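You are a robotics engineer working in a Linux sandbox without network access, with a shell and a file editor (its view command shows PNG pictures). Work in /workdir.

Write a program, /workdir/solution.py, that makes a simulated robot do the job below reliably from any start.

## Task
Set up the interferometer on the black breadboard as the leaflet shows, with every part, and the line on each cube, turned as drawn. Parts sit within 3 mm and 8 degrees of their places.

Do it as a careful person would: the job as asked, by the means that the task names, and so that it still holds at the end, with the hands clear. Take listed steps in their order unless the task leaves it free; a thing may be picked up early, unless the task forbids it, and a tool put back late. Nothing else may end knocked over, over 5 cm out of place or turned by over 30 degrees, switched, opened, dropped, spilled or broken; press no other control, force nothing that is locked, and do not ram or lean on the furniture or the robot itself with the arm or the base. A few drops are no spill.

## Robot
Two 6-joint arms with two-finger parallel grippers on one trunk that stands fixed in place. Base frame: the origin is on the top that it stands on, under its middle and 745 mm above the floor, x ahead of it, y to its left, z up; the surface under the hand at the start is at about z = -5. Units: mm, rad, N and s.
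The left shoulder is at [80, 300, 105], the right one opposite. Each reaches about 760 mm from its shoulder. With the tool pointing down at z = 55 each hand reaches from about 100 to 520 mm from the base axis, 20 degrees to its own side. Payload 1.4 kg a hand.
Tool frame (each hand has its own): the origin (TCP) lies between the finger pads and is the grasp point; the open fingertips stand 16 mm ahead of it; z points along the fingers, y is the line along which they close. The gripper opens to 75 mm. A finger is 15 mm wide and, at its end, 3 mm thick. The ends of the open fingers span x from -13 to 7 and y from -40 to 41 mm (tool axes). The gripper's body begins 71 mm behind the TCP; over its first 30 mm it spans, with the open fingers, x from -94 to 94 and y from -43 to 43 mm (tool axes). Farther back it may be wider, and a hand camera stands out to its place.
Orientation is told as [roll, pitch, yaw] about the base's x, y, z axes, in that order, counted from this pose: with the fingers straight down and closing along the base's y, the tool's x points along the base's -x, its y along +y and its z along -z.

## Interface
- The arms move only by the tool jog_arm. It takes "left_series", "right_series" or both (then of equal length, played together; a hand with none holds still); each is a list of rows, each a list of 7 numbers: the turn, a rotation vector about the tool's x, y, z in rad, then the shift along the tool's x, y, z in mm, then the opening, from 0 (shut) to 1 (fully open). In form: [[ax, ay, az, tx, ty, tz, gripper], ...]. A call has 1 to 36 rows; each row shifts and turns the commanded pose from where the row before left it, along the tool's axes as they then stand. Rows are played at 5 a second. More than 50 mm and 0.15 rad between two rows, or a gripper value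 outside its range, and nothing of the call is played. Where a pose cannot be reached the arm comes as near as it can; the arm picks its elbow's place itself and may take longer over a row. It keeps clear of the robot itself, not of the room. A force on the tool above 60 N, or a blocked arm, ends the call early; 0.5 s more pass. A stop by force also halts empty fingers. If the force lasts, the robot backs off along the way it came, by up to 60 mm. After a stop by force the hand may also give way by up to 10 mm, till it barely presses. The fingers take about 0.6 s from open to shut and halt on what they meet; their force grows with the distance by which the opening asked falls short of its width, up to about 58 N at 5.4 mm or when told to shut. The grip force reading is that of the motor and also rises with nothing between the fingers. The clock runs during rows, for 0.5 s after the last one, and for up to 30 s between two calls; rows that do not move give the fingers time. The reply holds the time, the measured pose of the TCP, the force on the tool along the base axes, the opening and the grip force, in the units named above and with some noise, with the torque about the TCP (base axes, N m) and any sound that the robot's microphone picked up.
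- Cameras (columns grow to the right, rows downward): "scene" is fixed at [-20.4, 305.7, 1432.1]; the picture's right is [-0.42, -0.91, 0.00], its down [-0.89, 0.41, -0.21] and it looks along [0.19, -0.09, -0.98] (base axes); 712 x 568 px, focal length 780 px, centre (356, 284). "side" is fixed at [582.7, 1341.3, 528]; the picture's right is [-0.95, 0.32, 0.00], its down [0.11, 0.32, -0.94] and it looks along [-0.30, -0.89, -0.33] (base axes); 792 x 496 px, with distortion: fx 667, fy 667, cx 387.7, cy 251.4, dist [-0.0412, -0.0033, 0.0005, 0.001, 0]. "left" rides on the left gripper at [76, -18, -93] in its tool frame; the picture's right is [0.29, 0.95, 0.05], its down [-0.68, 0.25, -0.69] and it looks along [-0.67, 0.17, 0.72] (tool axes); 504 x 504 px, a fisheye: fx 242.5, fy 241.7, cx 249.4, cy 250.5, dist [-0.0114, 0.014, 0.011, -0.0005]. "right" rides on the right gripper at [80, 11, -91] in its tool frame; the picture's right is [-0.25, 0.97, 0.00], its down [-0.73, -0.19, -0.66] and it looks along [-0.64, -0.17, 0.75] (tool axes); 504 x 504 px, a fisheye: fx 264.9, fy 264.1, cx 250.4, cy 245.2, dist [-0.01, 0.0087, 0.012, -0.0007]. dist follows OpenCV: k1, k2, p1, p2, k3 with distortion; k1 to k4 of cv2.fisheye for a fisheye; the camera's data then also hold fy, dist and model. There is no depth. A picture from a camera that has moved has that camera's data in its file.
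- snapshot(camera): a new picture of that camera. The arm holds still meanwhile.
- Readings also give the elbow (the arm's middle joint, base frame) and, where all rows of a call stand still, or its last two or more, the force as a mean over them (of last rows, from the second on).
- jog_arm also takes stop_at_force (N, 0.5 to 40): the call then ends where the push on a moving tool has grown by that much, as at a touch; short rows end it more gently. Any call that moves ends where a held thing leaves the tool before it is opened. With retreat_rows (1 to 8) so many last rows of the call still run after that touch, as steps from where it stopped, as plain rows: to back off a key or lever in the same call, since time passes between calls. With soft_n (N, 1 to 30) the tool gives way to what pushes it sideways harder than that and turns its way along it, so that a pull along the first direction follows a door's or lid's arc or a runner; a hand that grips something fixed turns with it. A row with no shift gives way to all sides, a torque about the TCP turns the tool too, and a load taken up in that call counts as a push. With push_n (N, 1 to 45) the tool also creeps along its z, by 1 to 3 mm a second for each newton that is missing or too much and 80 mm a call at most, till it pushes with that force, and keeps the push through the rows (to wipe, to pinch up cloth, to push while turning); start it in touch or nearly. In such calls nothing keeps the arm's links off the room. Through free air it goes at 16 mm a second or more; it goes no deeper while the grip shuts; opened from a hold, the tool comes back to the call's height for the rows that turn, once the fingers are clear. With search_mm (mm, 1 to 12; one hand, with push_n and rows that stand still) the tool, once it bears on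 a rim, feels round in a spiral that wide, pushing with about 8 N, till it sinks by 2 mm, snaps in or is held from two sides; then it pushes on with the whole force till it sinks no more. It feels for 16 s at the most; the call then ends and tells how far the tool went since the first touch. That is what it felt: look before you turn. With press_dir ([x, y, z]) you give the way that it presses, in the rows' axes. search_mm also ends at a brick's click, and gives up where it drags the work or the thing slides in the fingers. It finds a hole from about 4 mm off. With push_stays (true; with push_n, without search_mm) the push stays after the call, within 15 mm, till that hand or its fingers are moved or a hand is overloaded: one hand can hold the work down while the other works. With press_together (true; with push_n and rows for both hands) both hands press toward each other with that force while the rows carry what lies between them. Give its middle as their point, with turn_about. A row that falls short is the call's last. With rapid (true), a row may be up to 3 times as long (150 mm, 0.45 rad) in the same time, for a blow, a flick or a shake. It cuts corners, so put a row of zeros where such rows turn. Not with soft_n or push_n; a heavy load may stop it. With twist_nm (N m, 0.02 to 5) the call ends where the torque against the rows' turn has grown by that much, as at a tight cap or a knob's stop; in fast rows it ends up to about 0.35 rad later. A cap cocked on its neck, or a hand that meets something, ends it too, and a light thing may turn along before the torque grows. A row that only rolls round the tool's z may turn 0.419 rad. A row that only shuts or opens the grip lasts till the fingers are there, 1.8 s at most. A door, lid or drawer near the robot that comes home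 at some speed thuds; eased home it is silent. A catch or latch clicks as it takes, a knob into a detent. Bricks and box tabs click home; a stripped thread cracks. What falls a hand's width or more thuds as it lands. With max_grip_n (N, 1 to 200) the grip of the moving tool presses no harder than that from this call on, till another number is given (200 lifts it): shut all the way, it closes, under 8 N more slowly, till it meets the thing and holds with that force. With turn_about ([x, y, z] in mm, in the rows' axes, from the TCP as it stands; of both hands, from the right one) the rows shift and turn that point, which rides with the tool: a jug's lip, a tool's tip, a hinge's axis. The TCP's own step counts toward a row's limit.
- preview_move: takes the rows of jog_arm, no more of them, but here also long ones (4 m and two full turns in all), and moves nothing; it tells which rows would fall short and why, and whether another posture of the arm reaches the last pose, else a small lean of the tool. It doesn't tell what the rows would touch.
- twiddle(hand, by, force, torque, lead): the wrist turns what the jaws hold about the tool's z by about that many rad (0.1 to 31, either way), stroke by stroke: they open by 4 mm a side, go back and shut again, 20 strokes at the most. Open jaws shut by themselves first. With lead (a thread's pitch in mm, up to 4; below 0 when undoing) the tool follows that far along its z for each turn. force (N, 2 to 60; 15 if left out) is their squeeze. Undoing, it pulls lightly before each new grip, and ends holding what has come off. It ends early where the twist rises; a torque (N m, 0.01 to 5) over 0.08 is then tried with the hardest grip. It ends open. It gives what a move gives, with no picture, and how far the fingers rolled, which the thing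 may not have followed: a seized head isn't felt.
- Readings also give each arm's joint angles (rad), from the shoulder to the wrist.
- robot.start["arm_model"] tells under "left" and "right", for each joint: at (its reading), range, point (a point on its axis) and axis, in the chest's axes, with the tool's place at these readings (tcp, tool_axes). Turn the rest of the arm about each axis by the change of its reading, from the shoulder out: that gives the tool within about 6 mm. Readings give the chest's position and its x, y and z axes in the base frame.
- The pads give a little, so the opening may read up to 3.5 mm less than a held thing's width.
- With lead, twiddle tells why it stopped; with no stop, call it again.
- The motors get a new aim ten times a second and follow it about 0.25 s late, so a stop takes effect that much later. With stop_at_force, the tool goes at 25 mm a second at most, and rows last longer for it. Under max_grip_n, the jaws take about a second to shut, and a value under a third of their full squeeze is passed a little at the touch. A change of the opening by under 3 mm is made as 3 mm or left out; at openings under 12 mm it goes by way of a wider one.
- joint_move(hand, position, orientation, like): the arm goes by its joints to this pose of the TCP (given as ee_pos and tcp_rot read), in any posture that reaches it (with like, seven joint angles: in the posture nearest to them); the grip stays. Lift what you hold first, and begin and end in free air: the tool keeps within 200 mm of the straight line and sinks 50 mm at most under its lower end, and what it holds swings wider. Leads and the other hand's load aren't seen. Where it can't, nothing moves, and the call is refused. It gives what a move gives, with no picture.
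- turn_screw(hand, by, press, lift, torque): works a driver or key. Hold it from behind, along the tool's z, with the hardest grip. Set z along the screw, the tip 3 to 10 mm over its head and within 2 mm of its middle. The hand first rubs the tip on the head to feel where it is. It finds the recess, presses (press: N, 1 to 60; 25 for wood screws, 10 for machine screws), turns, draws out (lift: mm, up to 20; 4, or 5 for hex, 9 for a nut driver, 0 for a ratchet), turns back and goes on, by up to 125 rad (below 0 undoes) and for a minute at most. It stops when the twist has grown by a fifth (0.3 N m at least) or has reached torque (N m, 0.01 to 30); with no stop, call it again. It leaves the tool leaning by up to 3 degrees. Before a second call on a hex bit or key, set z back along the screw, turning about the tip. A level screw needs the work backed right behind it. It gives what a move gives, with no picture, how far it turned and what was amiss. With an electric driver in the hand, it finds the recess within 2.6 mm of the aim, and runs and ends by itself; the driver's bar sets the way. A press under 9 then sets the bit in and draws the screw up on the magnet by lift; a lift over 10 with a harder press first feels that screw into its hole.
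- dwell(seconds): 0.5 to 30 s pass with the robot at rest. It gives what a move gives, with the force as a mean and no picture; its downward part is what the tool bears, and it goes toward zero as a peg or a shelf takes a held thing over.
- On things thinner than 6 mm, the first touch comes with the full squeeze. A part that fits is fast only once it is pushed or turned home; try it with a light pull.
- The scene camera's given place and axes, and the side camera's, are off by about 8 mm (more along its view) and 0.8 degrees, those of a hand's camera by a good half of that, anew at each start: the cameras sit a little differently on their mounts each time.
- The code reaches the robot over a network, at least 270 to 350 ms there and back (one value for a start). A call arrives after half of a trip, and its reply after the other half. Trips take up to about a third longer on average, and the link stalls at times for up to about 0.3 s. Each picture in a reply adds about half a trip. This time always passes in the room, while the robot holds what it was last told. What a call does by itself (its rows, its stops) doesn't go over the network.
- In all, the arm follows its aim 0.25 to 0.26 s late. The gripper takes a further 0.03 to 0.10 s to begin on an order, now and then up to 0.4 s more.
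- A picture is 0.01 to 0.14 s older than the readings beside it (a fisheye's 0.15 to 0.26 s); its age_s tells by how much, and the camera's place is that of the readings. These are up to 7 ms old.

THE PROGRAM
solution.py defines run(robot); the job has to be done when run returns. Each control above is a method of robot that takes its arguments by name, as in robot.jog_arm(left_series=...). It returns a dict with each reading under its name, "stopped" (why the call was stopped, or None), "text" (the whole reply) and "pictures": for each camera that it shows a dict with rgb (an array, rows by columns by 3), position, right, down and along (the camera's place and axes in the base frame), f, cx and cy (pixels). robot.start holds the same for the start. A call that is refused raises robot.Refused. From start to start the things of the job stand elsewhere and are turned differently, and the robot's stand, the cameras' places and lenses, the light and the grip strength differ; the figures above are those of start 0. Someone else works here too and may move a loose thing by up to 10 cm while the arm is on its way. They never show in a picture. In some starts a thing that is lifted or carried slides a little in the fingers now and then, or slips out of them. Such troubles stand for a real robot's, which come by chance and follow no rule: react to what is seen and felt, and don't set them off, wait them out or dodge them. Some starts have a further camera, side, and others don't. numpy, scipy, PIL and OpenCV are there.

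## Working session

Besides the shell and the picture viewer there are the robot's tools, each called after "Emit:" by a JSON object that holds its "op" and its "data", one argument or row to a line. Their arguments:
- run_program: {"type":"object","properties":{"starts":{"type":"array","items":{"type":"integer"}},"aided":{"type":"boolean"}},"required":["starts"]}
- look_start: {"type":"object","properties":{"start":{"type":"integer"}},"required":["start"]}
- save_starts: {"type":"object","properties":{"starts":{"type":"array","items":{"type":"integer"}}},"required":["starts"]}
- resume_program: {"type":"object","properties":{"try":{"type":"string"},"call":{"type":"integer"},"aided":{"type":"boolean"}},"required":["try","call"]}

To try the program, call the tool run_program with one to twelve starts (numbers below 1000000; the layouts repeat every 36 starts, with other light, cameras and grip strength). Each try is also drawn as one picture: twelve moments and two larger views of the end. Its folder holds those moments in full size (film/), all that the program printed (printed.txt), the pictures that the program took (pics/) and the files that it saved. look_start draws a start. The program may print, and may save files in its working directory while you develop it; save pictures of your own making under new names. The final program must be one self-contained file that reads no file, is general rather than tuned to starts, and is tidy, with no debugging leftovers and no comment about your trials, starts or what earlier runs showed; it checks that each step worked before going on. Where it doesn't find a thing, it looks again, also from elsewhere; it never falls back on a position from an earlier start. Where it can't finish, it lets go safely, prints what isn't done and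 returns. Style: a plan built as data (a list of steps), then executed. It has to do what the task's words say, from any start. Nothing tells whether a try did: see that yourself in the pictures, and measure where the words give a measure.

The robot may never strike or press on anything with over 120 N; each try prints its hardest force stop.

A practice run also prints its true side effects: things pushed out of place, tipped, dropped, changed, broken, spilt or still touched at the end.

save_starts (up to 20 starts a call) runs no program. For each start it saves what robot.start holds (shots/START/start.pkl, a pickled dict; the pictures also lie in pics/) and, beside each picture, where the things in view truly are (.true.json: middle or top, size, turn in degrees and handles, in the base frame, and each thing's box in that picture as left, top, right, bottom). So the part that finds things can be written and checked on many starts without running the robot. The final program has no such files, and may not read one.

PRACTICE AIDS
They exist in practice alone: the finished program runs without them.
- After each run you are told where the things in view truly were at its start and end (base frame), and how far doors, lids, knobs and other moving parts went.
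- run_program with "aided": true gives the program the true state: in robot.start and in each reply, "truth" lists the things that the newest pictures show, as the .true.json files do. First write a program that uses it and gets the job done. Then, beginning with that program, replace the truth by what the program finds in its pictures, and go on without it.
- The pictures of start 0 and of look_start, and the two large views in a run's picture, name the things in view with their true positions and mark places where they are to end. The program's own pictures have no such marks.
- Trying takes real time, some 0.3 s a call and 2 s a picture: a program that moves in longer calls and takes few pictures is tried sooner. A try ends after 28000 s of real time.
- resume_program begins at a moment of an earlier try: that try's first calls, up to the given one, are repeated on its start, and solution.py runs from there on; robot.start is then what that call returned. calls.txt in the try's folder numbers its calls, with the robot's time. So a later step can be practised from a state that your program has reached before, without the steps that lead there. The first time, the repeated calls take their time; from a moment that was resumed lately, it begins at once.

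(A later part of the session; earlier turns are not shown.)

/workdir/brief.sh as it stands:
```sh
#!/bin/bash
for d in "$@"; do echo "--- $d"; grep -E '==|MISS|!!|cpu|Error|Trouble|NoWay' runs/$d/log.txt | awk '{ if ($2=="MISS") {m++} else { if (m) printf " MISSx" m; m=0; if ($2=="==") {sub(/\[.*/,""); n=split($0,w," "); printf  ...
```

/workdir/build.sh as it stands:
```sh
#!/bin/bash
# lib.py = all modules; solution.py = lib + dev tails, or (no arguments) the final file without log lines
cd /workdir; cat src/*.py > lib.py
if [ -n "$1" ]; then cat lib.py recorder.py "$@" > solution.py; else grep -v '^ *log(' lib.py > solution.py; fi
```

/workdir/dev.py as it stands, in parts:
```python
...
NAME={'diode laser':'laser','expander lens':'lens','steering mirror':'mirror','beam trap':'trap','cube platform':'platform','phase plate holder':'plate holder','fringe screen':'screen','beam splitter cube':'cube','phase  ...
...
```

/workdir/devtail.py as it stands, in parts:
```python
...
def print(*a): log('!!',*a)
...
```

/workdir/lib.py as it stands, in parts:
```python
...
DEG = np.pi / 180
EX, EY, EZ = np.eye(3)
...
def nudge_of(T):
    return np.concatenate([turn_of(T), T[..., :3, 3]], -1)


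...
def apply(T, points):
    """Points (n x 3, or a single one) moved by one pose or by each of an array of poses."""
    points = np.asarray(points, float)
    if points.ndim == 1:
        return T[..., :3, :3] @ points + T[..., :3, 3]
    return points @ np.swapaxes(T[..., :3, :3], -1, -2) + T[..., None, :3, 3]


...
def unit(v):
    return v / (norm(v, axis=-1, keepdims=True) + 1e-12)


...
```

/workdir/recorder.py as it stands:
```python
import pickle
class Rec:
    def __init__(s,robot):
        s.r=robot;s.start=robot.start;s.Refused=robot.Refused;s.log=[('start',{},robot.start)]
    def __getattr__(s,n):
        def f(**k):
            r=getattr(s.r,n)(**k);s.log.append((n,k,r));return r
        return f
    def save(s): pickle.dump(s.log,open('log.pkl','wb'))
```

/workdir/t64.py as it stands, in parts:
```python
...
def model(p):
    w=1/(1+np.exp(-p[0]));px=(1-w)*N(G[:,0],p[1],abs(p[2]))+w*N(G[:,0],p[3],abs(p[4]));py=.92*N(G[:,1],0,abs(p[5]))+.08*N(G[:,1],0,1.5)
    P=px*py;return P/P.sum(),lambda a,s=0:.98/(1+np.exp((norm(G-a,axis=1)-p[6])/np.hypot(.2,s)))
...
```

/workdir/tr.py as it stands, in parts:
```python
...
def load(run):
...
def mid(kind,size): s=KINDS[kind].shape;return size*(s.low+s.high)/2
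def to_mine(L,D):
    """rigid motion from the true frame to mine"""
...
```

View /tmp/m.png

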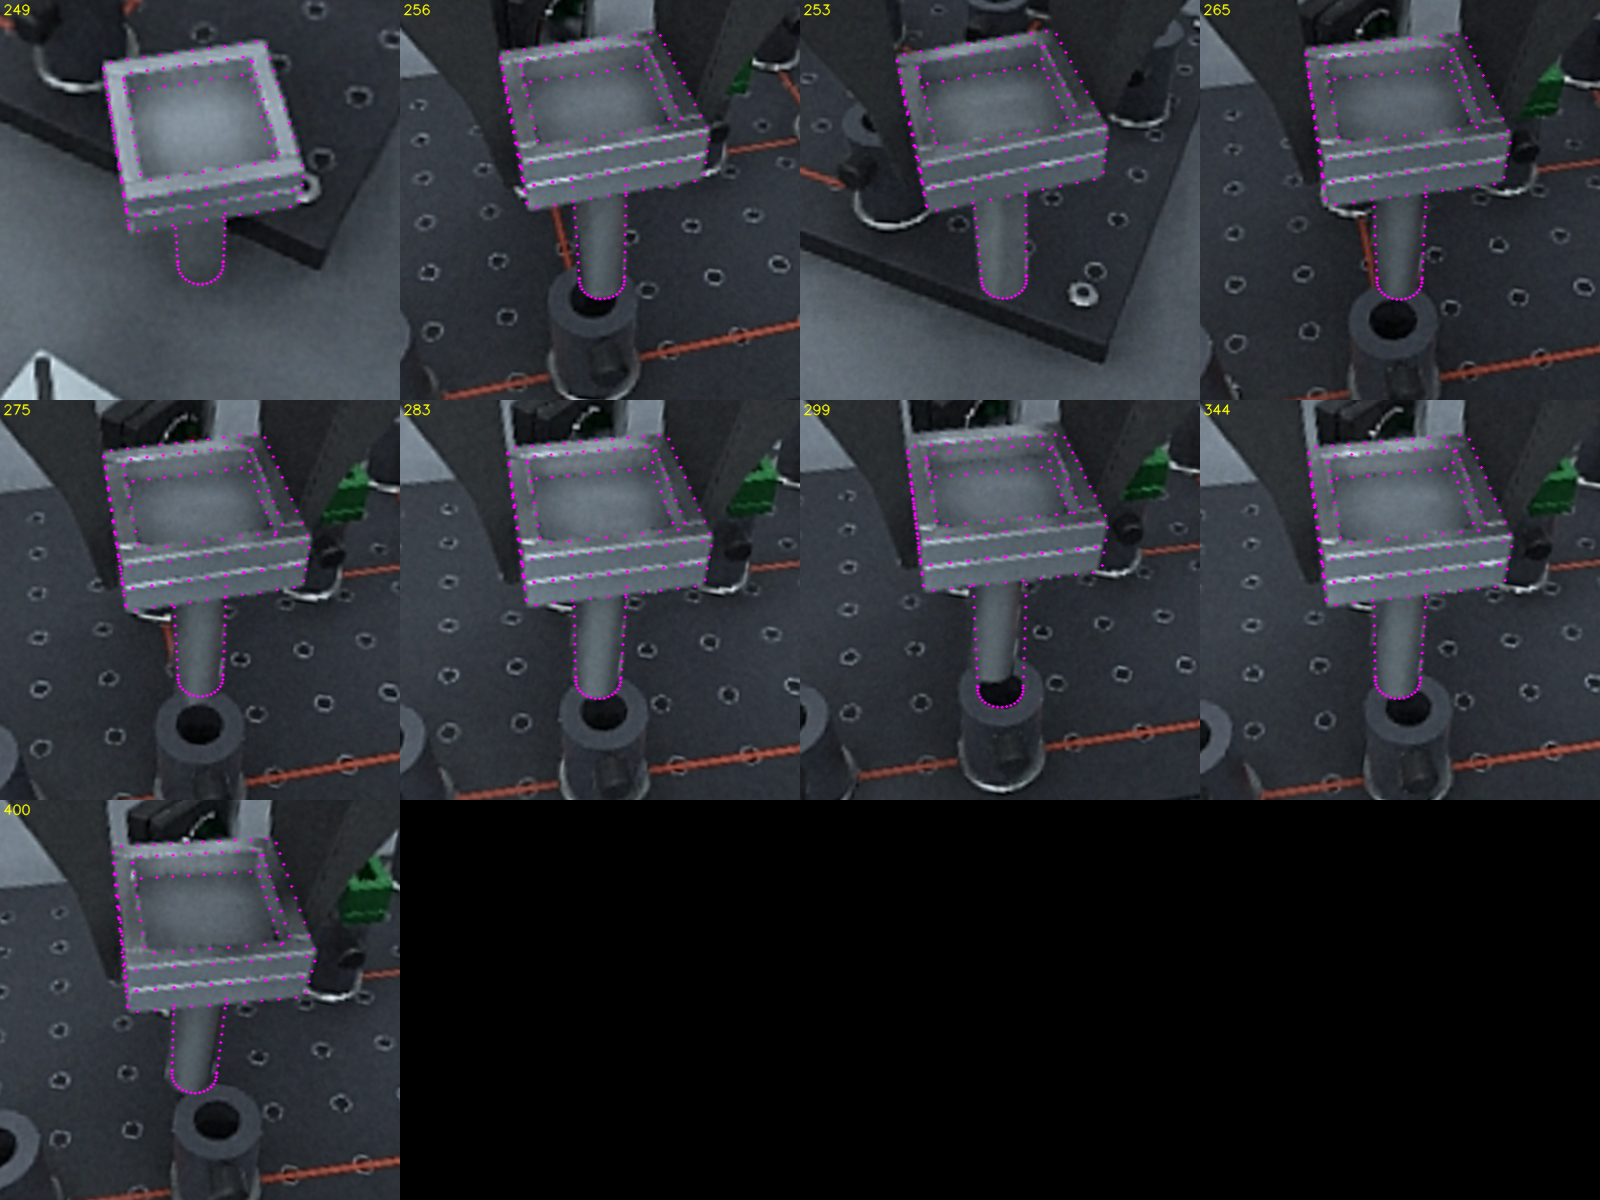

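```bash
cd /workdir && ls -la runs/050_start1447 runs/050_start54 | grep -v "^total\|^d"; python3 - <<'EOF'
for run in ('050_start1447','050_start54'):
    L=[l.rstrip() for l in open(f'runs/{run}/log.txt')]
    blocks=[];
    for l in L:
        if ' == ' in l: blocks.append([])
        if blocks: blocks[-1].append(l)
    b=max(blocks,key=lambda b:sum('MISS' in l for l in b))
    print(run);print('\n'.join(l[:130] for l in b[:42]))
EOF
```

```text
runs/050_start1447:
-rw-r--r--   1 agent agent   24231 Jan  1  1970 calls.txt
-rw-r--r--   1 agent agent  439966 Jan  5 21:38 dump.pkl
-rw-r--r--   1 agent agent 1200952 Jan  1  1970 film.png
-rw-r--r--   1 agent agent   20631 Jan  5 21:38 log.txt
-rw-r--r--   1 agent agent      65 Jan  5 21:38 printed.txt
-rw-r--r--   1 agent agent  113890 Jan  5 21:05 solution.py

runs/050_start54:
-rw-r--r--   1 agent agent   32374 Jan  1  1970 calls.txt
-rw-r--r--   1 agent agent  373212 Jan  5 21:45 dump.pkl
-rw-r--r--   1 agent agent 1178464 Jan  1  1970 film.png
-rw-r--r--   1 agent agent   25838 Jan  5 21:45 log.txt
-rw-r--r--   1 agent agent      65 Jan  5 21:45 printed.txt
-rw-r--r--   1 agent agent  113890 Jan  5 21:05 solution.py
050_start1447
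381 == lens left 1.73 9.70 -6.00 75.68 [228.7 321.9 13.4]
384 look [1.4 1.0] [0.0 0.0 1.2 -0.1 1.6 0.0]
385 down [0.1 0.7 0.0 -0.1 -0.3 1.8]
386 closed -0.50 [0.1 0.7 -0.2 0.3 0.4 2.1]
388 held [3.8 4.9] [-0.3 -0.0 -0.9 0.2 0.1 -0.4] [-0.3 0.4 0.4]
388 berth 0.00 32.97
389 held [4.6 4.9] [-0.0 0.0 -0.5 -0.0 0.1 -0.1] [-0.0 0.1 0.1]
392 over [-0.4 0.3 2.8] [-0.3 1.4 0.6]
393 lower 25.97 [-0.0 -0.7 33.0]
393 MISS
396 held [3.3 3.9] [-0.7 -0.0 -0.1 -0.0 -0.0 -0.6] [0.0 0.8 0.6]
398 over [0.1 -0.1 3.2] [-0.0 -0.9 0.5]
399 lower 25.97 [0.3 -0.1 33.1]
399 MISS
402 held [3.8 4.3] [-0.4 -0.0 0.1 -0.5 -0.2 -4.4] [0.0 0.4 4.4]
404 over [-0.2 0.1 4.8] [-0.1 0.1 0.3]
405 lower 25.97 [0.0 0.1 37.4]
405 MISS
408 held [4.3 4.3] [-0.1 -0.0 0.0 0.0 0.0 0.1] [0.0 0.1 -0.1]
412 over [0.1 -0.2 4.7] [0.2 -1.0 -0.0]
413 lower 25.97 [-0.1 -0.3 37.3]
413 MISS
416 held [5.0 5.0] [0.0 -0.0 0.1 -0.0 -0.0 -0.1] [0.0 -0.0 0.1]
423 over [-0.6 -0.2 4.8] [0.1 1.2 0.0]
424 lower 25.97 [-2.9 -0.3 34.8]
424 MISS
427 held [4.7 4.7] [0.0 0.0 -0.1 -0.0 -0.0 -0.2] [-0.0 -0.0 0.2]
437 over [-3.2 -0.5 3.6] [-1.0 5.4 0.8]
438 lower 25.97 [-5.1 -0.1 24.2]
438 MISS
443 held [3.4 3.9] [-0.5 -0.0 0.1 0.0 -0.1 0.2] [0.0 0.5 -0.2]
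453 over [1.0 -0.2 4.3] [1.5 -7.7 0.1]
454 lower 25.97 [1.9 -0.1 36.8]
454 MISS
457 held [3.8 4.0] [0.5 0.0 -0.0 -0.0 0.0 -0.0] [-0.0 -0.5 0.0]
463 over [-0.4 0.1 4.7] [-0.5 1.3 -0.2]
464 lower 25.97 [-0.6 0.0 37.3]
464 MISS
467 held [3.9 4.5] [0.3 0.0 -0.0 0.7 0.3 8.5] [-0.1 -0.5 -8.5]
475 over [0.1 0.1 2.0] [-0.4 -0.0 0.4]
476 lower 25.97 [0.2 0.0 29.0]
477 lower 17.97 [-0.2 -0.0 28.7]
050_start54
366 == platform left 25.88 36.14 12.00 66.67 [107.9 184.4 -1.5]
369 look [1.8 1.3] [0.0 0.0 0.7 1.3 -1.2 0.4]
370 down [0.2 -0.4 0.5 -0.1 -1.4 1.1]
373 closed -0.74 [0.3 -0.3 -0.1 -0.2 -0.0 1.4]
375 held [2.7 3.3] [-1.7 -0.0 -0.0 1.1 -0.0 -4.0] [1.2 1.5 4.2]
375 berth 0.00 35.10
378 held [3.4 4.0] [-0.5 -0.0 0.2 0.3 0.1 -1.4] [0.0 -0.6 1.5]
381 over [0.0 0.6 2.4] [0.3 -0.0 0.1]
382 lower 28.10 [1.1 0.7 34.5]
382 MISS
385 held [3.6 4.0] [-0.1 -0.0 -0.1 -0.3 0.0 1.2] [0.0 -0.1 -1.3]
394 over [0.2 -0.0 2.8] [-0.1 0.1 -0.2]
395 lower 28.10 [0.2 0.9 33.4]
395 MISS
398 held [4.0 4.1] [1.6 -0.0 0.3 0.0 0.0 -0.1] [-0.1 1.6 0.1]
404 over [0.5 0.0 1.4] [0.6 0.1 -0.4]
405 lower 28.10 [0.6 0.3 33.8]
405 MISS
408 held [4.1 4.2] [-0.4 0.0 -0.1 0.0 -0.0 -0.1] [0.0 -0.3 0.1]
415 over [0.1 0.6 1.9] [0.2 -0.1 -0.1]
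416 lower 28.10 [-0.3 1.9 33.7]
416 MISS
419 held [4.2 4.3] [0.8 0.0 0.2 0.0 0.0 0.0] [-0.0 0.9 -0.0]
421 over [0.2 0.2 3.1] [0.0 0.0 0.1]
422 lower 28.10 [0.3 -0.6 34.1]
422 MISS
425 held [3.9 4.0] [-0.2 0.0 -0.3 -0.0 0.1 0.0] [0.0 -0.4 -0.0]
427 over [0.3 -0.1 0.8] [-0.5 -0.1 0.3]
428 lower 28.10 [0.2 0.1 33.3]
428 MISS
431 held [4.1 4.1] [-0.8 0.0 -0.3 -0.0 -0.0 0.0] [0.1 -0.9 -0.0]
435 over [-0.2 0.1 2.6] [-0.1 -0.3 -0.3]
436 lower 28.10 [0.3 1.2 33.3]
436 MISS
439 held [3.8 4.0] [0.5 -0.0 -0.0 0.0 -0.1 -0.2] [-0.0 0.6 0.2]
442 over [0.2 -0.0 1.9] [0.0 -0.2 0.1]
443 lower 28.10 [0.1 0.1 33.1]
443 MISS
446 held [3.9 3.9] [0.1 -0.0 -0.2 0.0 0.0 -0.1] [-0.0 0.1 0.1]
449 over [-0.0 0.0 1.9] [-0.2 0.2 -0.1]
450 lower 28.10 [0.2 -0.3 33.4]
450 MISS
```

```bash
cd /workdir && cmp solution.py final_051.py && echo same
```

```text
same
```

Emit:
{"op": "run_program", "data": {
  "starts": [1865,1904,1943,1947]
}}

```text
start 1865: the program ran to its end; ended at 1141 s after 556 calls; force stops 0; side effects: none; picture: runs/053_start1865/film.png
truly, at the start (base frame, mm): diode laser middle [132.0, -96.0, 32.0], turned 8.0 degrees; expander lens middle [278.0, -444.0, 34.0], turned 62.0 degrees; cube platform middle [421.0, -43.0, 22.0], turned -27.0 degrees; cube platform middle [438.0, -210.0, 22.0], turned 80.0 degrees; steering mirror middle [101.0, 103.0, 34.0], turned 31.0 degrees; steering mirror middle [450.0, -111.0, 34.0], turned -125.0 degrees; phase plate holder middle [473.0, -494.0, 21.0], turned -178.0 degrees; fringe screen middle [318.0, 221.0, 40.0], turned -68.0 degrees; beam trap middle [186.0, -148.0, 32.0], turned -117.0 degrees; beam splitter cube middle [186.0, -487.0, 4.0], turned 32.0 degrees; beam splitter cube middle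 [350.0, -410.0, 4.0], turned -129.0 degrees; phase plate middle [460.0, -416.0, 19.0], turned 94.0 degrees; post stand middle [335.0, -336.0, 5.0], turned -81.0 degrees; post stand middle [318.0, 221.0, 5.0], turned -77.0 degrees; phase plate stand middle [460.0, -416.0, 0.0], turned -86.0 degrees; objective cell middle [398.0, -515.0, 1.0], turned -33.0 degrees
truly, at the end (base frame, mm): diode laser middle [236.0, 64.0, 48.0], turned -89.0 degrees; expander lens middle [239.0, 7.0, 50.0], turned -178.0 degrees; cube platform middle [328.0, -167.0, 38.0], turned 4.0 degrees; cube platform middle [240.0, -52.0, 38.0], turned 95.0 degrees; steering mirror middle [325.0, -47.0, 50.0], turned -42.0 degrees; steering mirror middle [244.0, -172.0, 50.0], turned 138.0 degrees; phase plate holder middle [326.0, -108.0, 37.0], turned -176.0 degrees; fringe screen middle [330.0, -226.0, 52.0], turned -177.0 degrees; beam trap middle [386.0, -165.0, 48.0], turned -87.0 degrees; beam splitter cube middle [240.0, -53.0, 74.0], turned -85.0 degrees; beam splitter cube middle [328.0, -167.0, 74.0], turned -86.0 degrees; phase plate middle [326.0, -108.0, 77.0], turned -177.0 degrees; lamp puck middle [198.0, -584.0, 7.0], turned -54.0 degrees; cage rod middle [329.0, -693.0, 63.0], turned -67.0 degrees; target cell middle [303.0, -614.0, 1.0], turned -134.0 degrees; cage rod middle [372.0, -675.0, 63.0], turned -67.0 degrees
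While carrying the mirror: the left arm can't go straight there.
All parts are seated as drawn.

start 1904: the program ran to its end; ended at 1619 s after 758 calls; force stops 0; side effects: none; picture: runs/053_start1904/film.png
truly, at the start (base frame, mm): diode laser middle [474.0, 201.0, 32.0], turned -33.0 degrees; expander lens middle [131.0, 384.0, 34.0], turned 81.0 degrees; cube platform middle [399.0, -201.0, 22.0], turned 129.0 degrees; cube platform middle [335.0, -40.0, 22.0], turned 37.0 degrees; steering mirror middle [281.0, -158.0, 34.0], turned -159.0 degrees; steering mirror middle [134.0, -24.0, 34.0], turned -169.0 degrees; phase plate holder middle [528.0, 298.0, 21.0], turned -113.0 degrees; fringe screen middle [406.0, 389.0, 41.0], turned 81.0 degrees; beam trap middle [475.0, 255.0, 32.0], turned -83.0 degrees; beam splitter cube middle [474.0, -148.0, 4.0], turned 103.0 degrees; beam splitter cube middle [482.0, 42.0, 4.0], turned 9.0 degrees; phase plate middle [666.0, 460.0, 19.0], turned -12.0 degrees; objective cell middle [418.0, -307.0, 1.0], turned -146.0 degrees; target cell middle [329.0, -296.0, 1.0], turned -117.0 degrees; cage rod middle [367.0, -415.0, 65.0], turned -93.0 degrees; cage rod middle [415.0, -418.0, 65.0], turned -93.0 degrees
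truly, at the end (base frame, mm): diode laser middle [289.0, 305.0, 48.0], turned -96.0 degrees; expander lens middle [284.0, 247.0, 50.0], turned -6.0 degrees; cube platform middle [349.0, 59.0, 38.0], turned 174.0 degrees; cube platform middle [278.0, 187.0, 38.0], turned 83.0 degrees; steering mirror middle [363.0, 180.0, 50.0], turned -50.0 degrees; steering mirror middle [264.0, 67.0, 50.0], turned 128.0 degrees; phase plate holder middle [355.0, 119.0, 37.0], turned 173.0 degrees; fringe screen middle [343.0, 0.0, 53.0], turned -6.0 degrees; beam trap middle [408.0, 54.0, 48.0], turned -96.0 degrees; beam splitter cube middle [277.0, 187.0, 75.0], turned 83.0 degrees; beam splitter cube middle [349.0, 59.0, 75.0], turned -96.0 degrees; phase plate middle [355.0, 118.0, 78.0], turned -7.0 degrees; cage plate middle [187.0, -722.0, -2.0], turned -92.0 degrees; cage rod middle [270.0, -409.0, 65.0], turned -93.0 degrees; cage base middle [290.0, -581.0, 5.0], turned -75.0 degrees; cage rod middle [318.0, -412.0, 65.0], turned -93.0 degrees
Setback: the cube isn't where it was expected.
All parts are seated as drawn.

start 1943: the program ran to its end; ended at 1270 s after 623 calls; force stops 0; side effects: none; picture: runs/053_start1943/film.png
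truly, at the start (base frame, mm): diode laser middle [204.0, 12.0, 44.0], turned -98.0 degrees; expander lens middle [414.0, 311.0, 45.0], turned 67.0 degrees; cube platform middle [159.0, 160.0, 32.0], turned 168.0 degrees; cube platform middle [630.0, 233.0, 32.0], turned 73.0 degrees; steering mirror middle [207.0, -53.0, 45.0], turned -179.0 degrees; steering mirror middle [452.0, 37.0, 45.0], turned 85.0 degrees; phase plate holder middle [106.0, -29.0, 31.0], turned -175.0 degrees; fringe screen middle [369.0, 236.0, 53.0], turned 80.0 degrees; beam trap middle [509.0, -239.0, 43.0], turned -7.0 degrees; beam splitter cube middle [470.0, -152.0, 12.0], turned -130.0 degrees; beam splitter cube middle [185.0, -437.0, 12.0], turned 8.0 degrees; phase plate middle [427.0, -406.0, 29.0], turned 95.0 degrees; post stand middle [369.0, 236.0, 14.0], turned -84.0 degrees; post stand middle [335.0, -275.0, 14.0], turned -89.0 degrees; phase plate stand middle [427.0, -406.0, 8.0], turned -86.0 degrees; objective cell middle [461.0, -492.0, 8.0], turned -43.0 degrees
truly, at the end (base frame, mm): diode laser middle [238.0, 130.0, 61.0], turned -90.0 degrees; expander lens middle [239.0, 66.0, 63.0], turned 1.0 degrees; cube platform middle [240.0, 0.0, 50.0], turned -90.0 degrees; cube platform middle [334.0, -130.0, 50.0], turned 0.0 degrees; steering mirror middle [240.0, -133.0, 63.0], turned 135.0 degrees; steering mirror middle [334.0, 3.0, 63.0], turned -47.0 degrees; phase plate holder middle [333.0, -65.0, 49.0], turned -178.0 degrees; fringe screen middle [335.0, -196.0, 66.0], turned 1.0 degrees; beam trap middle [398.0, -129.0, 61.0], turned -88.0 degrees; beam splitter cube middle [334.0, -129.0, 90.0], turned -90.0 degrees; beam splitter cube middle [241.0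, 1.0, 90.0], turned 90.0 degrees; phase plate middle [333.0, -65.0, 93.0], turned -178.0 degrees; cage rod middle [244.0, -595.0, 72.0], turned -110.0 degrees; cage rod middle [289.0, -612.0, 72.0], turned -110.0 degrees; cage rod middle [334.0, -628.0, 72.0], turned -110.0 degrees; lamp puck middle [278.0, -505.0, 14.0], turned -112.0 degrees
While carrying the trap: the right arm was stopped: out of reach.
Setback: the trap isn't where it was expected.
All parts are seated as drawn.

start 1947: the program ran to its end; ended at 1253 s after 647 calls; force stops 0; side effects: none; picture: runs/053_start1947/film.png
truly, at the start (base frame, mm): diode laser middle [419.0, -4.0, 41.0], turned 111.0 degrees; expander lens middle [181.0, -510.0, 42.0], turned 35.0 degrees; cube platform middle [269.0, -483.0, 29.0], turned -146.0 degrees; cube platform middle [165.0, -52.0, 29.0], turned -162.0 degrees; steering mirror middle [480.0, -403.0, 42.0], turned -129.0 degrees; steering mirror middle [412.0, -147.0, 42.0], turned 120.0 degrees; phase plate holder middle [70.0, -68.0, 28.0], turned -158.0 degrees; fringe screen middle [308.0, 92.0, 50.0], turned -3.0 degrees; beam trap middle [383.0, 218.0, 40.0], turned 22.0 degrees; beam splitter cube middle [472.0, -323.0, 9.0], turned 15.0 degrees; beam splitter cube middle [342.0, -506.0, 9.0], turned -142.0 degrees; phase plate middle [452.0, -207.0, 25.0], turned -140.0 degrees; phase plate stand middle [452.0, -207.0, 4.0], turned 40.0 degrees; post stand middle [319.0, -414.0, 22.0], turned -87.0 degrees; post stand middle [309.0, 92.0, 11.0], turned -78.0 degrees; leaflet middle [635.0, -155.0, 132.0], turned -87.0 degrees
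truly, at the end (base frame, mm): diode laser middle [207.0, -12.0, 58.0], turned -88.0 degrees; expander lens middle [211.0, -76.0, 60.0], turned -177.0 degrees; cube platform middle [313.0, -270.0, 47.0], turned -87.0 degrees; cube platform middle [214.0, -142.0, 47.0], turned -176.0 degrees; steering mirror middle [308.0, -136.0, 60.0], turned -42.0 degrees; steering mirror middle [218.0, -276.0, 60.0], turned 138.0 degrees; phase plate holder middle [309.0, -204.0, 46.0], turned -176.0 degrees; fringe screen middle [316.0, -336.0, 63.0], turned 3.0 degrees; beam trap middle [377.0, -267.0, 58.0], turned -88.0 degrees; beam splitter cube middle [213.0, -142.0, 87.0], turned 94.0 degrees; beam splitter cube middle [313.0, -269.0, 87.0], turned -87.0 degrees; phase plate middle [309.0, -205.0, 91.0], turned -176.0 degrees; lamp puck middle [216.0, -689.0, 12.0], turned -118.0 degrees; post stand middle [319.0, -414.0, 22.0], turned -87.0 degrees; cage rod middle [327.0, -786.0, 68.0], turned -89.0 degrees
All parts are seated as drawn.
```

```bash
cd /workdir && grep -q '^1865' ends.txt || cat >> ends.txt <<'EOF'
1865 236 64 48 -89 239 7 50 -178 328 -167 38 4 240 -52 38 95 325 -47 50 -42 244 -172 50 138 326 -108 37 -176 330 -226 52 -177 386 -165 48 -87 240 -53 74 -85 328 -167 74 -86 326 -108 77 -177
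1904 289 305 48 -96 284 247 50 -6 349 59 38 174 278 187 38 83 363 180 50 -50 264 67 50 128 355 119 37 173 343 0 53 -6 408 54 48 -96 277 187 75 83 349 59 75 -96 355 118 78 -7
1943 238 130 61 -90 239 66 63 1 240 0 50 -90 334 -130 50 0 240 -133 63 135 334 3 63 -47 333 -65 49 -178 335 -196 66 1 398 -129 61 -88 334 -129 90 -90 241 1 90 90 333 -65 93 -178
1947 207 -12 58 -88 211 -76 60 -177 313 -270 47 -87 214 -142 47 -176 308 -136 60 -42 218 -276 60 138 309 -204 46 -176 316 -336 63 3 377 -267 58 -88 213 -142 87 94 313 -269 87 -87 309 -205 91 -176
EOF
python3 judge.py; cp ends.txt ends_051.txt; cmp solution.py final_051.py && cmp solution.py runs/053_start1947/solution.py && echo same; grep -c . solution.py; grep -nE "open\(|pickle|truth|\.save|imwrite|TODO|start [0-9]" solution.py; for d in runs/05[123]_*; do echo "$d: $(tr '\n' '|' < $d/printed.txt)"; done
```

```text
1555 scale 0.969 max xy 0.8 mm max z 0.8 mm max turn 1.0 deg [-1 -1  0  0  0  0  0  0  0 -1  0  0]
1602 scale 1.031 max xy 1.2 mm max z 0.4 mm max turn 1.1 deg [ 0  0  0  0 -1  1 -1  0  0  0  0 -1]
1630 scale 1.054 max xy 1.1 mm max z 0.6 mm max turn 2.4 deg [ 0 -2 -1  1  0  0  2  0  1  1 -1  2]
1670 scale 1.041 max xy 1.0 mm max z 0.7 mm max turn 1.3 deg [-1  1  0 -1  1  0  1  0 -1  0 -1  1]
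1703 scale 0.982 max xy 1.0 mm max z 0.7 mm max turn 3.2 deg [ 0  0 -3  1  1  0  2  1  2  1 -3  2]
1748 scale 0.989 max xy 0.8 mm max z 0.5 mm max turn 4.7 deg [ 0  0 -1  2  5  1  0  0  2 -1  2  0]
1789 scale 1.007 max xy 1.0 mm max z 0.4 mm max turn 2.8 deg [1 0 3 1 2 3 0 1 1 2 3 0]
1826 scale 1.049 max xy 1.1 mm max z 0.5 mm max turn 2.2 deg [ 0 -2 -1  2  0  0 -2  0  0  2 -1 -2]
1865 scale 0.944 max xy 0.9 mm max z 0.5 mm max turn 2.7 deg [-1  0  2  3  1  1  2  1  1  3  2  1]
1904 scale 0.958 max xy 1.0 mm max z 0.7 mm max turn 1.3 deg [ 0  0  0 -1  1 -1 -1  0  0 -1  0 -1]
1943 scale 1.050 max xy 1.2 mm max z 0.4 mm max turn 2.8 deg [-1  0 -1 -1 -1 -3  1  0  1 -1 -1  1]
1947 scale 1.057 max xy 1.2 mm max z 0.6 mm max turn 1.2 deg [-1  0  0  1  0  0  1  0 -1  1  0  1]
same
1815
runs/051_start1555: Setback: no hand can get at the part.|Setback: the laser has slipped out of the fingers.|Setback: the laser isn't where it was expected.|All parts are seated as drawn.|
runs/051_start1602: All parts are seated as drawn.|
runs/051_start1630: Setback: the left arm was stopped: out of reach.|Setback: the left arm was stopped: stopped in row 6 (left hand): the held thing left the tool; the commanded pose is now the measured one.|All parts are seated as drawn.|
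runs/051_start1670: All parts are seated as drawn.|
runs/052_start1703: While carrying the mirror: the left arm can't go straight there.|All parts are seated as drawn.|
runs/052_start1748: While carrying the platform: the right arm can't go straight there.|Setback: there is no place to put the platform.|Setback: the left arm was stopped: stopped in row 10 (left hand): the held thing left the tool; the commanded pose is now the measured one.|All parts are seated as drawn.|
runs/052_start1789: While carrying the mirror: the left arm can't go straight there.|Setback: the platform has slipped out of the fingers.|While carrying the platform: the left arm can't go straight there.|All parts are seated as drawn.|
runs/052_start1826: While carrying the plate: the right arm can't go straight there.|Setback: the plate isn't where it was expected.|Setback: the plate isn't where it was expected.|All parts are seated as drawn.|
runs/053_start1865: While carrying the mirror: the left arm can't go straight there.|All parts are seated as drawn.|
runs/053_start1904: Setback: the cube isn't where it was expected.|All parts are seated as drawn.|
runs/053_start1943: While carrying the trap: the right arm was stopped: out of reach.|Setback: the trap isn't where it was expected.|All parts are seated as drawn.|
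runs/053_start1947: All parts are seated as drawn.|
```

View /workdir/runs/053_start1943/film.png

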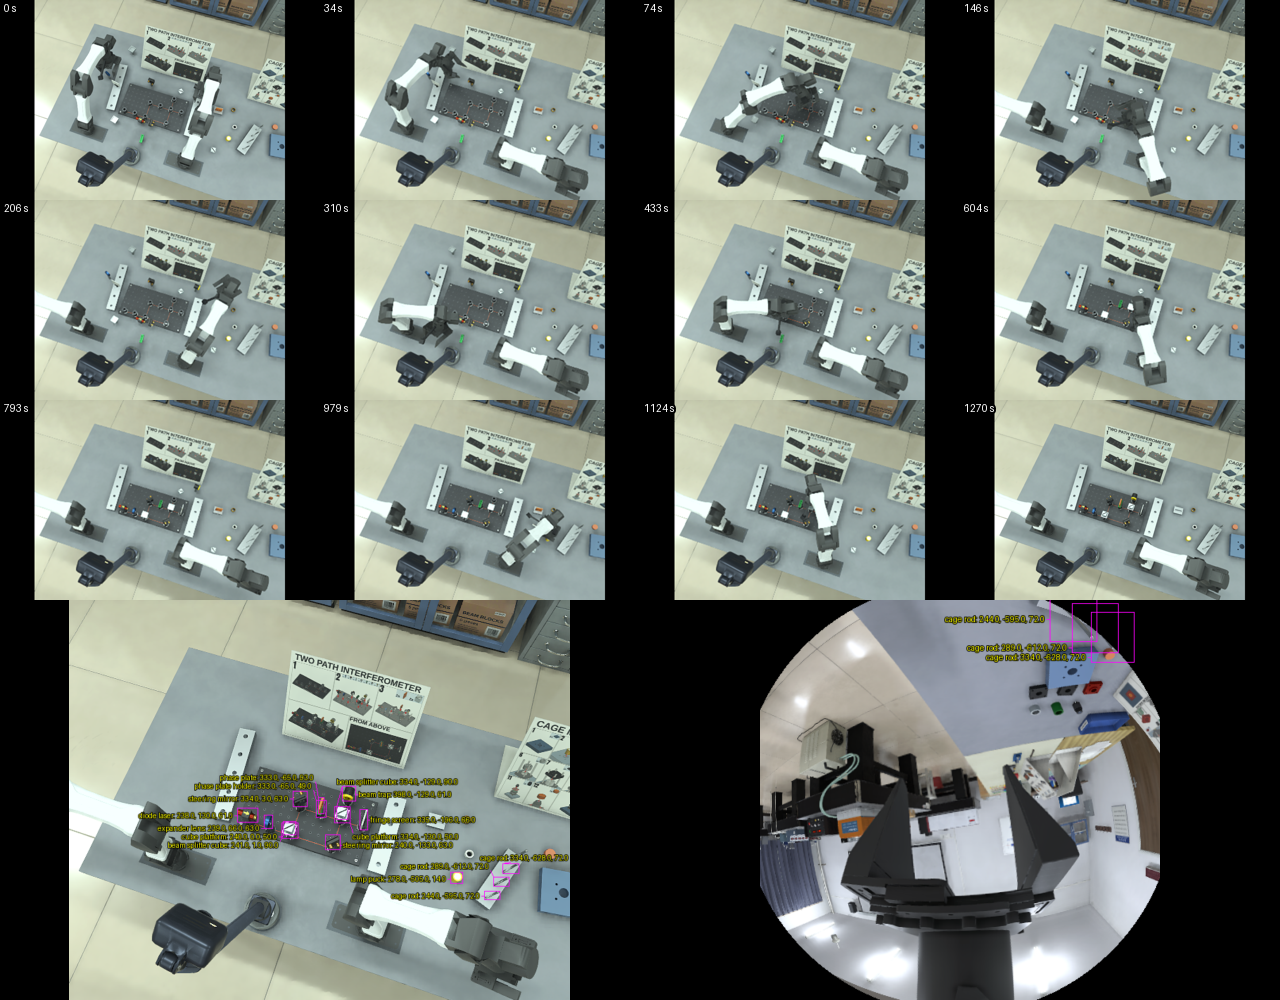

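View /workdir/runs/052_start1826/film.png

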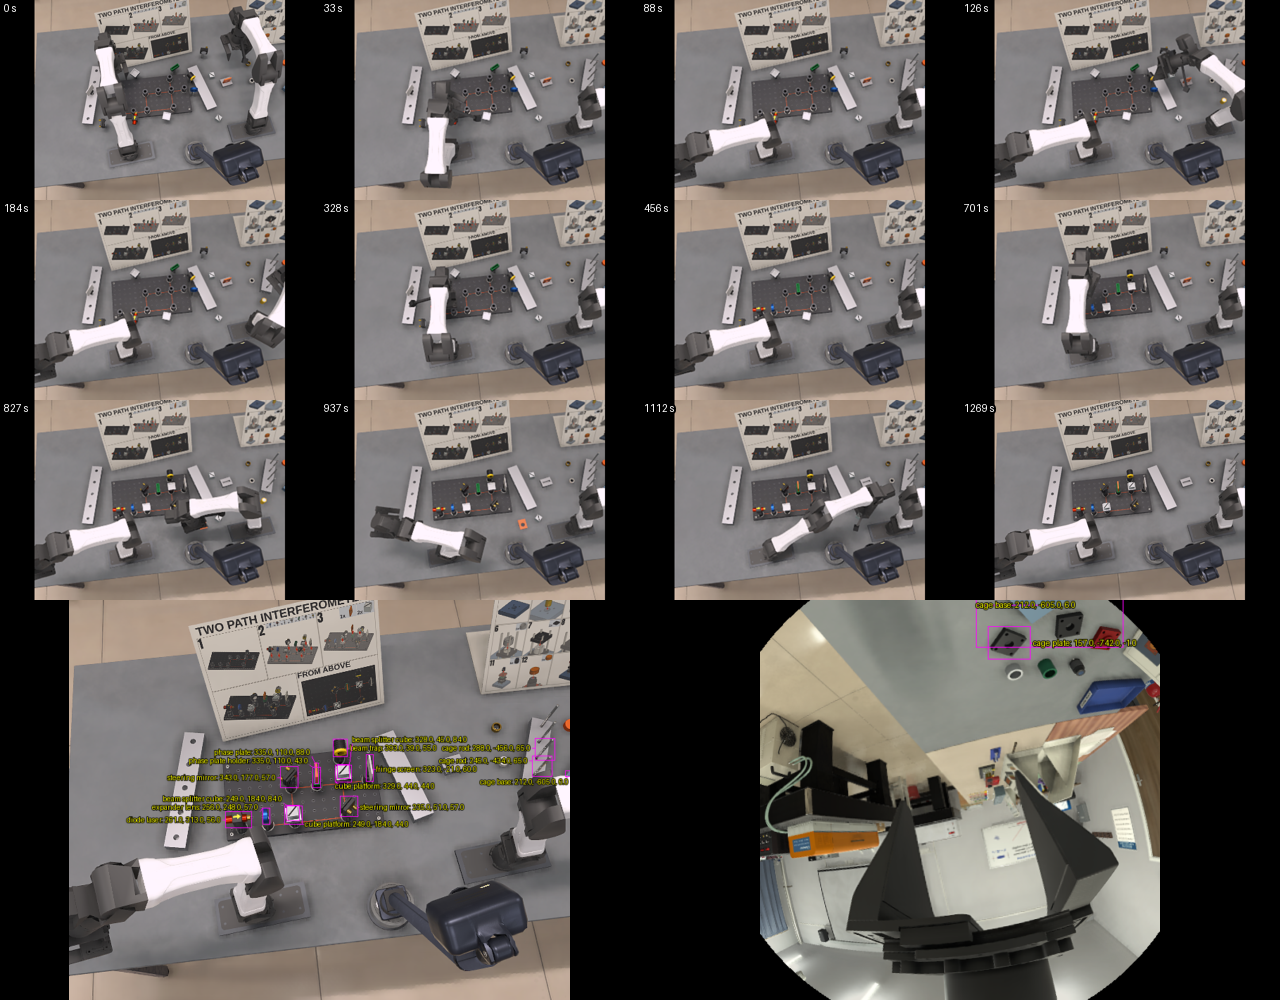

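```bash
cd /workdir
./build.sh devtail.py && python3 -c "import solution" && echo ok
```

```text
ok
```

Emit:
{"op": "run_program", "data": {
  "starts": [1748],
  "aided": true
}}

```text
start 1748: the program ran to its end; ended at 3142 s after 1583 calls; force stops 0; side effects: none; picture: runs/054_start1748/film.png
truly, at the start (base frame, mm): diode laser middle [434.0, 137.0, 41.0], turned -119.0 degrees; expander lens middle [219.0, 366.0, 43.0], turned -158.0 degrees; cube platform middle [216.0, -165.0, 31.0], turned 41.0 degrees; cube platform middle [451.0, -18.0, 31.0], turned 179.0 degrees; steering mirror middle [357.0, -459.0, 43.0], turned 63.0 degrees; steering mirror middle [342.0, -195.0, 43.0], turned -18.0 degrees; phase plate holder middle [204.0, 119.0, 29.0], turned 19.0 degrees; fringe screen middle [330.0, 270.0, 50.0], turned -24.0 degrees; beam trap middle [166.0, -37.0, 41.0], turned 34.0 degrees; beam splitter cube middle [157.0, -164.0, 12.0], turned -3.0 degrees; beam splitter cube middle [346.0, -314.0, 12.0], turned -155.0 degrees; phase plate middle [425.0, -366.0, 27.0], turned 76.0 degrees; post stand middle [330.0, 270.0, 13.0], turned -77.0 degrees; post stand middle [341.0, -256.0, 13.0], turned -89.0 degrees; phase plate stand middle [425.0, -366.0, 7.0], turned -104.0 degrees; objective cell middle [476.0, -469.0, 8.0], turned -114.0 degrees
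truly, at the end (base frame, mm): diode laser middle [246.0, 139.0, 58.0], turned -89.0 degrees; expander lens middle [247.0, 79.0, 59.0], turned -179.0 degrees; cube platform middle [248.0, 17.0, 47.0], turned -177.0 degrees; cube platform middle [338.0, -104.0, 47.0], turned -87.0 degrees; steering mirror middle [249.0, -108.0, 59.0], turned 137.0 degrees; steering mirror middle [337.0, 21.0, 59.0], turned -43.0 degrees; phase plate holder middle [336.0, -43.0, 46.0], turned 2.0 degrees; fringe screen middle [339.0, -166.0, 62.0], turned 1.0 degrees; beam trap middle [398.0, -103.0, 57.0], turned -88.0 degrees; beam splitter cube middle [338.0, -104.0, 85.0], turned -87.0 degrees; beam splitter cube middle [248.0, 18.0, 85.0], turned -87.0 degrees; phase plate middle [336.0, -43.0, 88.0], turned 2.0 degrees; cage rod middle [259.0, -614.0, 70.0], turned -106.0 degrees; cage rod middle [304.0, -627.0, 70.0], turned -106.0 degrees; lamp puck middle [250.0, -525.0, 15.0], turned -121.0 degrees; cage rod middle [349.0, -640.0, 70.0], turned -106.0 degrees
1583 !! All parts are seated as drawn. 1583 cpu 286.94 MB 802.18
```

```bash
cd /workdir && ./build.sh && cmp solution.py final_051.py && echo restored; r=$(ls runs | grep start1748 | tail -1); ./brief.sh $r
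```

```text
restored
--- 054_start1748
 | 159 mirror r 1.94/-24 | 184 plate-h r 3.91/-30 MISSx1 | 216 platform r 2.37/-12 MISSx96 | 1073 platform r 1.88/-12 MISSx9
1192 !! Setback: the platform has slipped out of the fingers.
 | 1222 platform r 3.30/-30 MISSx1 | 1258 platform r 3.64/-12 | 1278 trap r 2.36/0 MISSx1 | 1310 screen l 5.07/-54 | 1343 lens l 1.56/-6 | 1365 laser l 3.45/-12 | 1389 mirror r 1.86/-24 MISSx8 | 1471 plate r 5.79/-24 | 1495 cube r 8.95/0 | 1520 cube r 18.36/-24 MISSx2
1583 !! All parts are seated as drawn.
1583 cpu 286.94 MB 802.18
```

```bash
cd /workdir && awk '$1>=216 && $1<330' runs/054_start1748/log.txt | cut -c1-100; cat > t104.py <<'EOF'
from tr import *
import sys
run=sys.argv[1]
L,D,arms,tools=load(run);s=D['size'];M,res=to_mine(L,D);print('size',s,'resid',res,nudge_of(M))
for h in arms: e=D['errors'][h];print(h,e[:2]/DEG,e[2:5],e[5:14]/DEG,e[14:])
last=None;n=0
for d in D['dump']:
    if d['f'] not in('fit_held',): continue
    j=d['views'][0][0];h=list(L[j][2]['pictures'])[0]
    n=n+1 if (d['kind'],h)==last else 0;last=(d['kind'],h)
    if n>(12 if j<400 else 2): continue
    T=d['tools'][h]@d['fit'];p=apply(T,mid(d['kind'],s))
    c=[t for t in L[j][2].get('truth',[]) if NAME.get(t['name'])==d['kind']]
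    if not c: continue
    t=min(c,key=lambda t:norm(apply(M,t['centre'])-p));cam=d['tools'][h]@arms[h].model.mount
    away=unit((p-cam[:3,3])*(1,1,0));print(j,d['kind'],h,'true-believed',np.array([away,np.cross(EZ,away),EZ])@(apply(M,t['centre'])-p))
print(t)
EOF
python3 t104.py 054_start1748
```

```text
216 look [1.8 1.3] [0.0 0.0 1.2 0.2 0.5 0.1]
216 == platform right 2.37 34.51 -12.00 58.15 [215.3 -166.6 3.0]
219 look [2.7 1.9] [0.0 0.0 -2.9 0.9 1.1 -0.0]
220 down [0.1 0.1 0.4 1.2 -0.7 -0.6]
222 closed -0.71 [0.1 0.2 0.1 1.5 -0.1 0.7]
224 held [5.6 6.2] [0.1 0.0 0.8 -0.4 -0.2 0.2] [0.5 0.2 -0.1]
224 berth 0.00 33.52
227 held [2.6 4.7] [2.0 0.0 0.2 0.5 -0.2 2.5] [-0.0 -2.2 -2.5]
232 over [0.4 0.3 3.8] [-0.4 0.3 0.0]
233 lower 26.52 [1.0 1.0 31.4]
233 MISS
236 held [4.7 4.7] [-0.1 -0.0 0.2 0.0 -0.0 0.1] [-0.0 0.1 -0.1]
241 over [-0.4 -0.4 0.5] [-0.2 0.2 0.4]
242 lower 26.52 [-0.2 -0.3 31.9]
242 MISS
245 held [4.8 4.8] [0.1 0.0 0.0 -0.0 0.0 0.0] [0.0 -0.0 0.0]
251 over [0.3 0.5 2.7] [0.3 -0.2 0.5]
252 lower 26.52 [0.8 1.1 31.9]
252 MISS
255 held [4.7 4.7] [0.0 -0.0 0.1 0.0 -0.0 0.1] [-0.0 0.0 -0.1]
265 over [-0.5 -0.6 3.4] [0.5 -0.3 0.5]
266 lower 26.52 [-0.2 -0.2 31.9]
266 MISS
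269 held [4.6 4.7] [0.1 0.0 -0.1 -0.0 0.0 -0.0] [0.0 -0.1 0.0]
271 over [0.1 0.0 1.8] [-0.4 0.3 0.2]
272 lower 26.52 [0.8 1.0 32.1]
272 MISS
275 held [4.8 4.9] [-0.0 -0.0 -0.0 0.0 -0.0 -0.0] [-0.0 -0.0 0.0]
278 over [0.4 0.2 3.6] [0.4 -0.2 -0.1]
279 lower 26.52 [0.1 -0.0 31.9]
279 MISS
282 held [4.7 4.8] [-0.1 -0.0 -0.1 -0.0 0.0 -0.0] [0.0 0.1 0.0]
284 over [0.5 -0.1 2.8] [0.6 -0.3 -0.1]
285 lower 26.52 [0.5 0.2 31.2]
285 MISS
288 held [4.8 4.8] [0.1 -0.0 -0.1 -0.0 -0.0 -0.0] [0.0 -0.1 0.0]
291 over [-0.4 -0.1 2.4] [0.4 -0.3 -0.0]
292 lower 26.52 [0.3 0.1 32.0]
292 MISS
295 held [4.9 4.9] [-0.4 0.0 0.0 0.0 -0.0 0.1] [-0.0 0.4 -0.1]
297 over [-0.2 0.2 4.1] [0.3 -0.3 0.2]
298 lower 26.52 [0.0 0.4 32.1]
298 MISS
301 held [4.8 5.0] [-1.6 -0.0 0.4 0.0 -0.0 -0.1] [-0.1 1.7 0.1]
303 over [-0.0 0.0 1.2] [0.6 -0.1 0.1]
304 lower 26.52 [0.2 0.3 32.1]
304 MISS
307 held [4.6 4.9] [2.2 0.0 -0.4 0.0 0.1 0.0] [0.0 -2.3 0.0]
313 over [-0.1 -0.1 2.4] [0.1 0.0 -0.0]
314 lower 26.52 [0.3 0.5 31.7]
314 MISS
317 held [5.0 5.1] [-0.4 -0.0 -0.0 -0.0 0.0 -0.0] [-0.0 0.4 0.0]
320 over [0.3 -0.3 1.8] [0.4 -0.5 0.2]
321 lower 26.52 [0.3 -0.2 32.2]
321 MISS
324 held [4.8 4.8] [0.2 -0.0 -0.0 0.0 0.0 0.0] [-0.0 -0.2 -0.0]
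size 0.9859139066654218 resid [0.44 0.4  0.28] [-0.    0.   -0.03  4.04  4.    3.22]
left [ 0.09 -1.56] [-0.08  0.04  0.19] [-0.96  0.78 -1.17 -2.07 -1.32  4.05 -0.22 -0.11  0.11] [-6.45  0.69  7.87]
right [ 0.03 -0.84] [ 0.07 -0.04 -0.19] [-1.65 -0.17 -0.33  0.79  0.77  3.01 -0.11  0.47  0.3 ] [ 3.64  1.02 -0.3 ]
168 mirror right true-believed [-0.14  0.68  0.21]
171 mirror right true-believed [-0.11  0.49  0.12]
192 plate holder right true-believed [-1.22  0.67 -0.29]
195 plate holder right true-believed [ 0.18 -0.64  1.36]
205 plate holder right true-believed [-0.25  0.36  1.36]
224 platform right true-believed [-1.07 -0.34 -0.14]
227 platform right true-believed [0.32 1.19 0.78]
236 platform right true-believed [0.62 1.16 1.57]
245 platform right true-believed [1.   1.4  1.42]
255 platform right true-believed [0.53 1.01 0.95]
269 platform right true-believed [0.18 1.32 0.93]
275 platform right true-believed [1.05 1.15 1.31]
282 platform right true-believed [0.72 1.89 1.62]
288 platform right true-believed [0.45 1.8  1.35]
295 platform right true-believed [0.77 1.04 1.28]
301 platform right true-believed [0.56 0.82 1.24]
307 platform right true-believed [0.22 2.01 0.94]
317 platform right true-believed [0.61 1.09 1.59]
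1286 trap right true-believed [ 0.26  1.75 -0.17]
1289 trap right true-believed [2.1  2.4  0.05]
1296 trap right true-believed [-0.53  0.87 -0.18]
1323 screen left true-believed [ 0.7   1.5  -1.17]
1326 screen left true-believed [0.59 0.15 0.51]
1351 lens left true-believed [ 0.75 -0.1  -0.11]
1354 lens left true-believed [0.44 1.51 0.26]
1374 laser left true-believed [ 1.13 -0.26 -0.39]
1377 laser left true-believed [ 1.21 -0.33 -2.31]
1398 mirror right true-believed [ 0.05 -0.42  0.92]
1401 mirror right true-believed [-0.55  2.72 -0.05]
1409 mirror right true-believed [-0.41  0.48 -0.14]
1483 plate right true-believed [ 0.34 -0.35  0.55]
1486 plate right true-believed [-0.16 -0.05  0.16]
1506 cube right true-believed [-0.05 -0.1  -0.24]
1509 cube right true-believed [ 0.06  0.4  -0.34]
1528 cube right true-believed [-0.39 -0.57 -0.  ]
{'name': 'beam splitter cube', 'centre': [344.0, -314.0, 53.0], 'size': [25.0, 25.0, 25.0], 'yaw': -155.0, 'tilt': 0, 'foot_top_z': [40.0, 66.0]}
```

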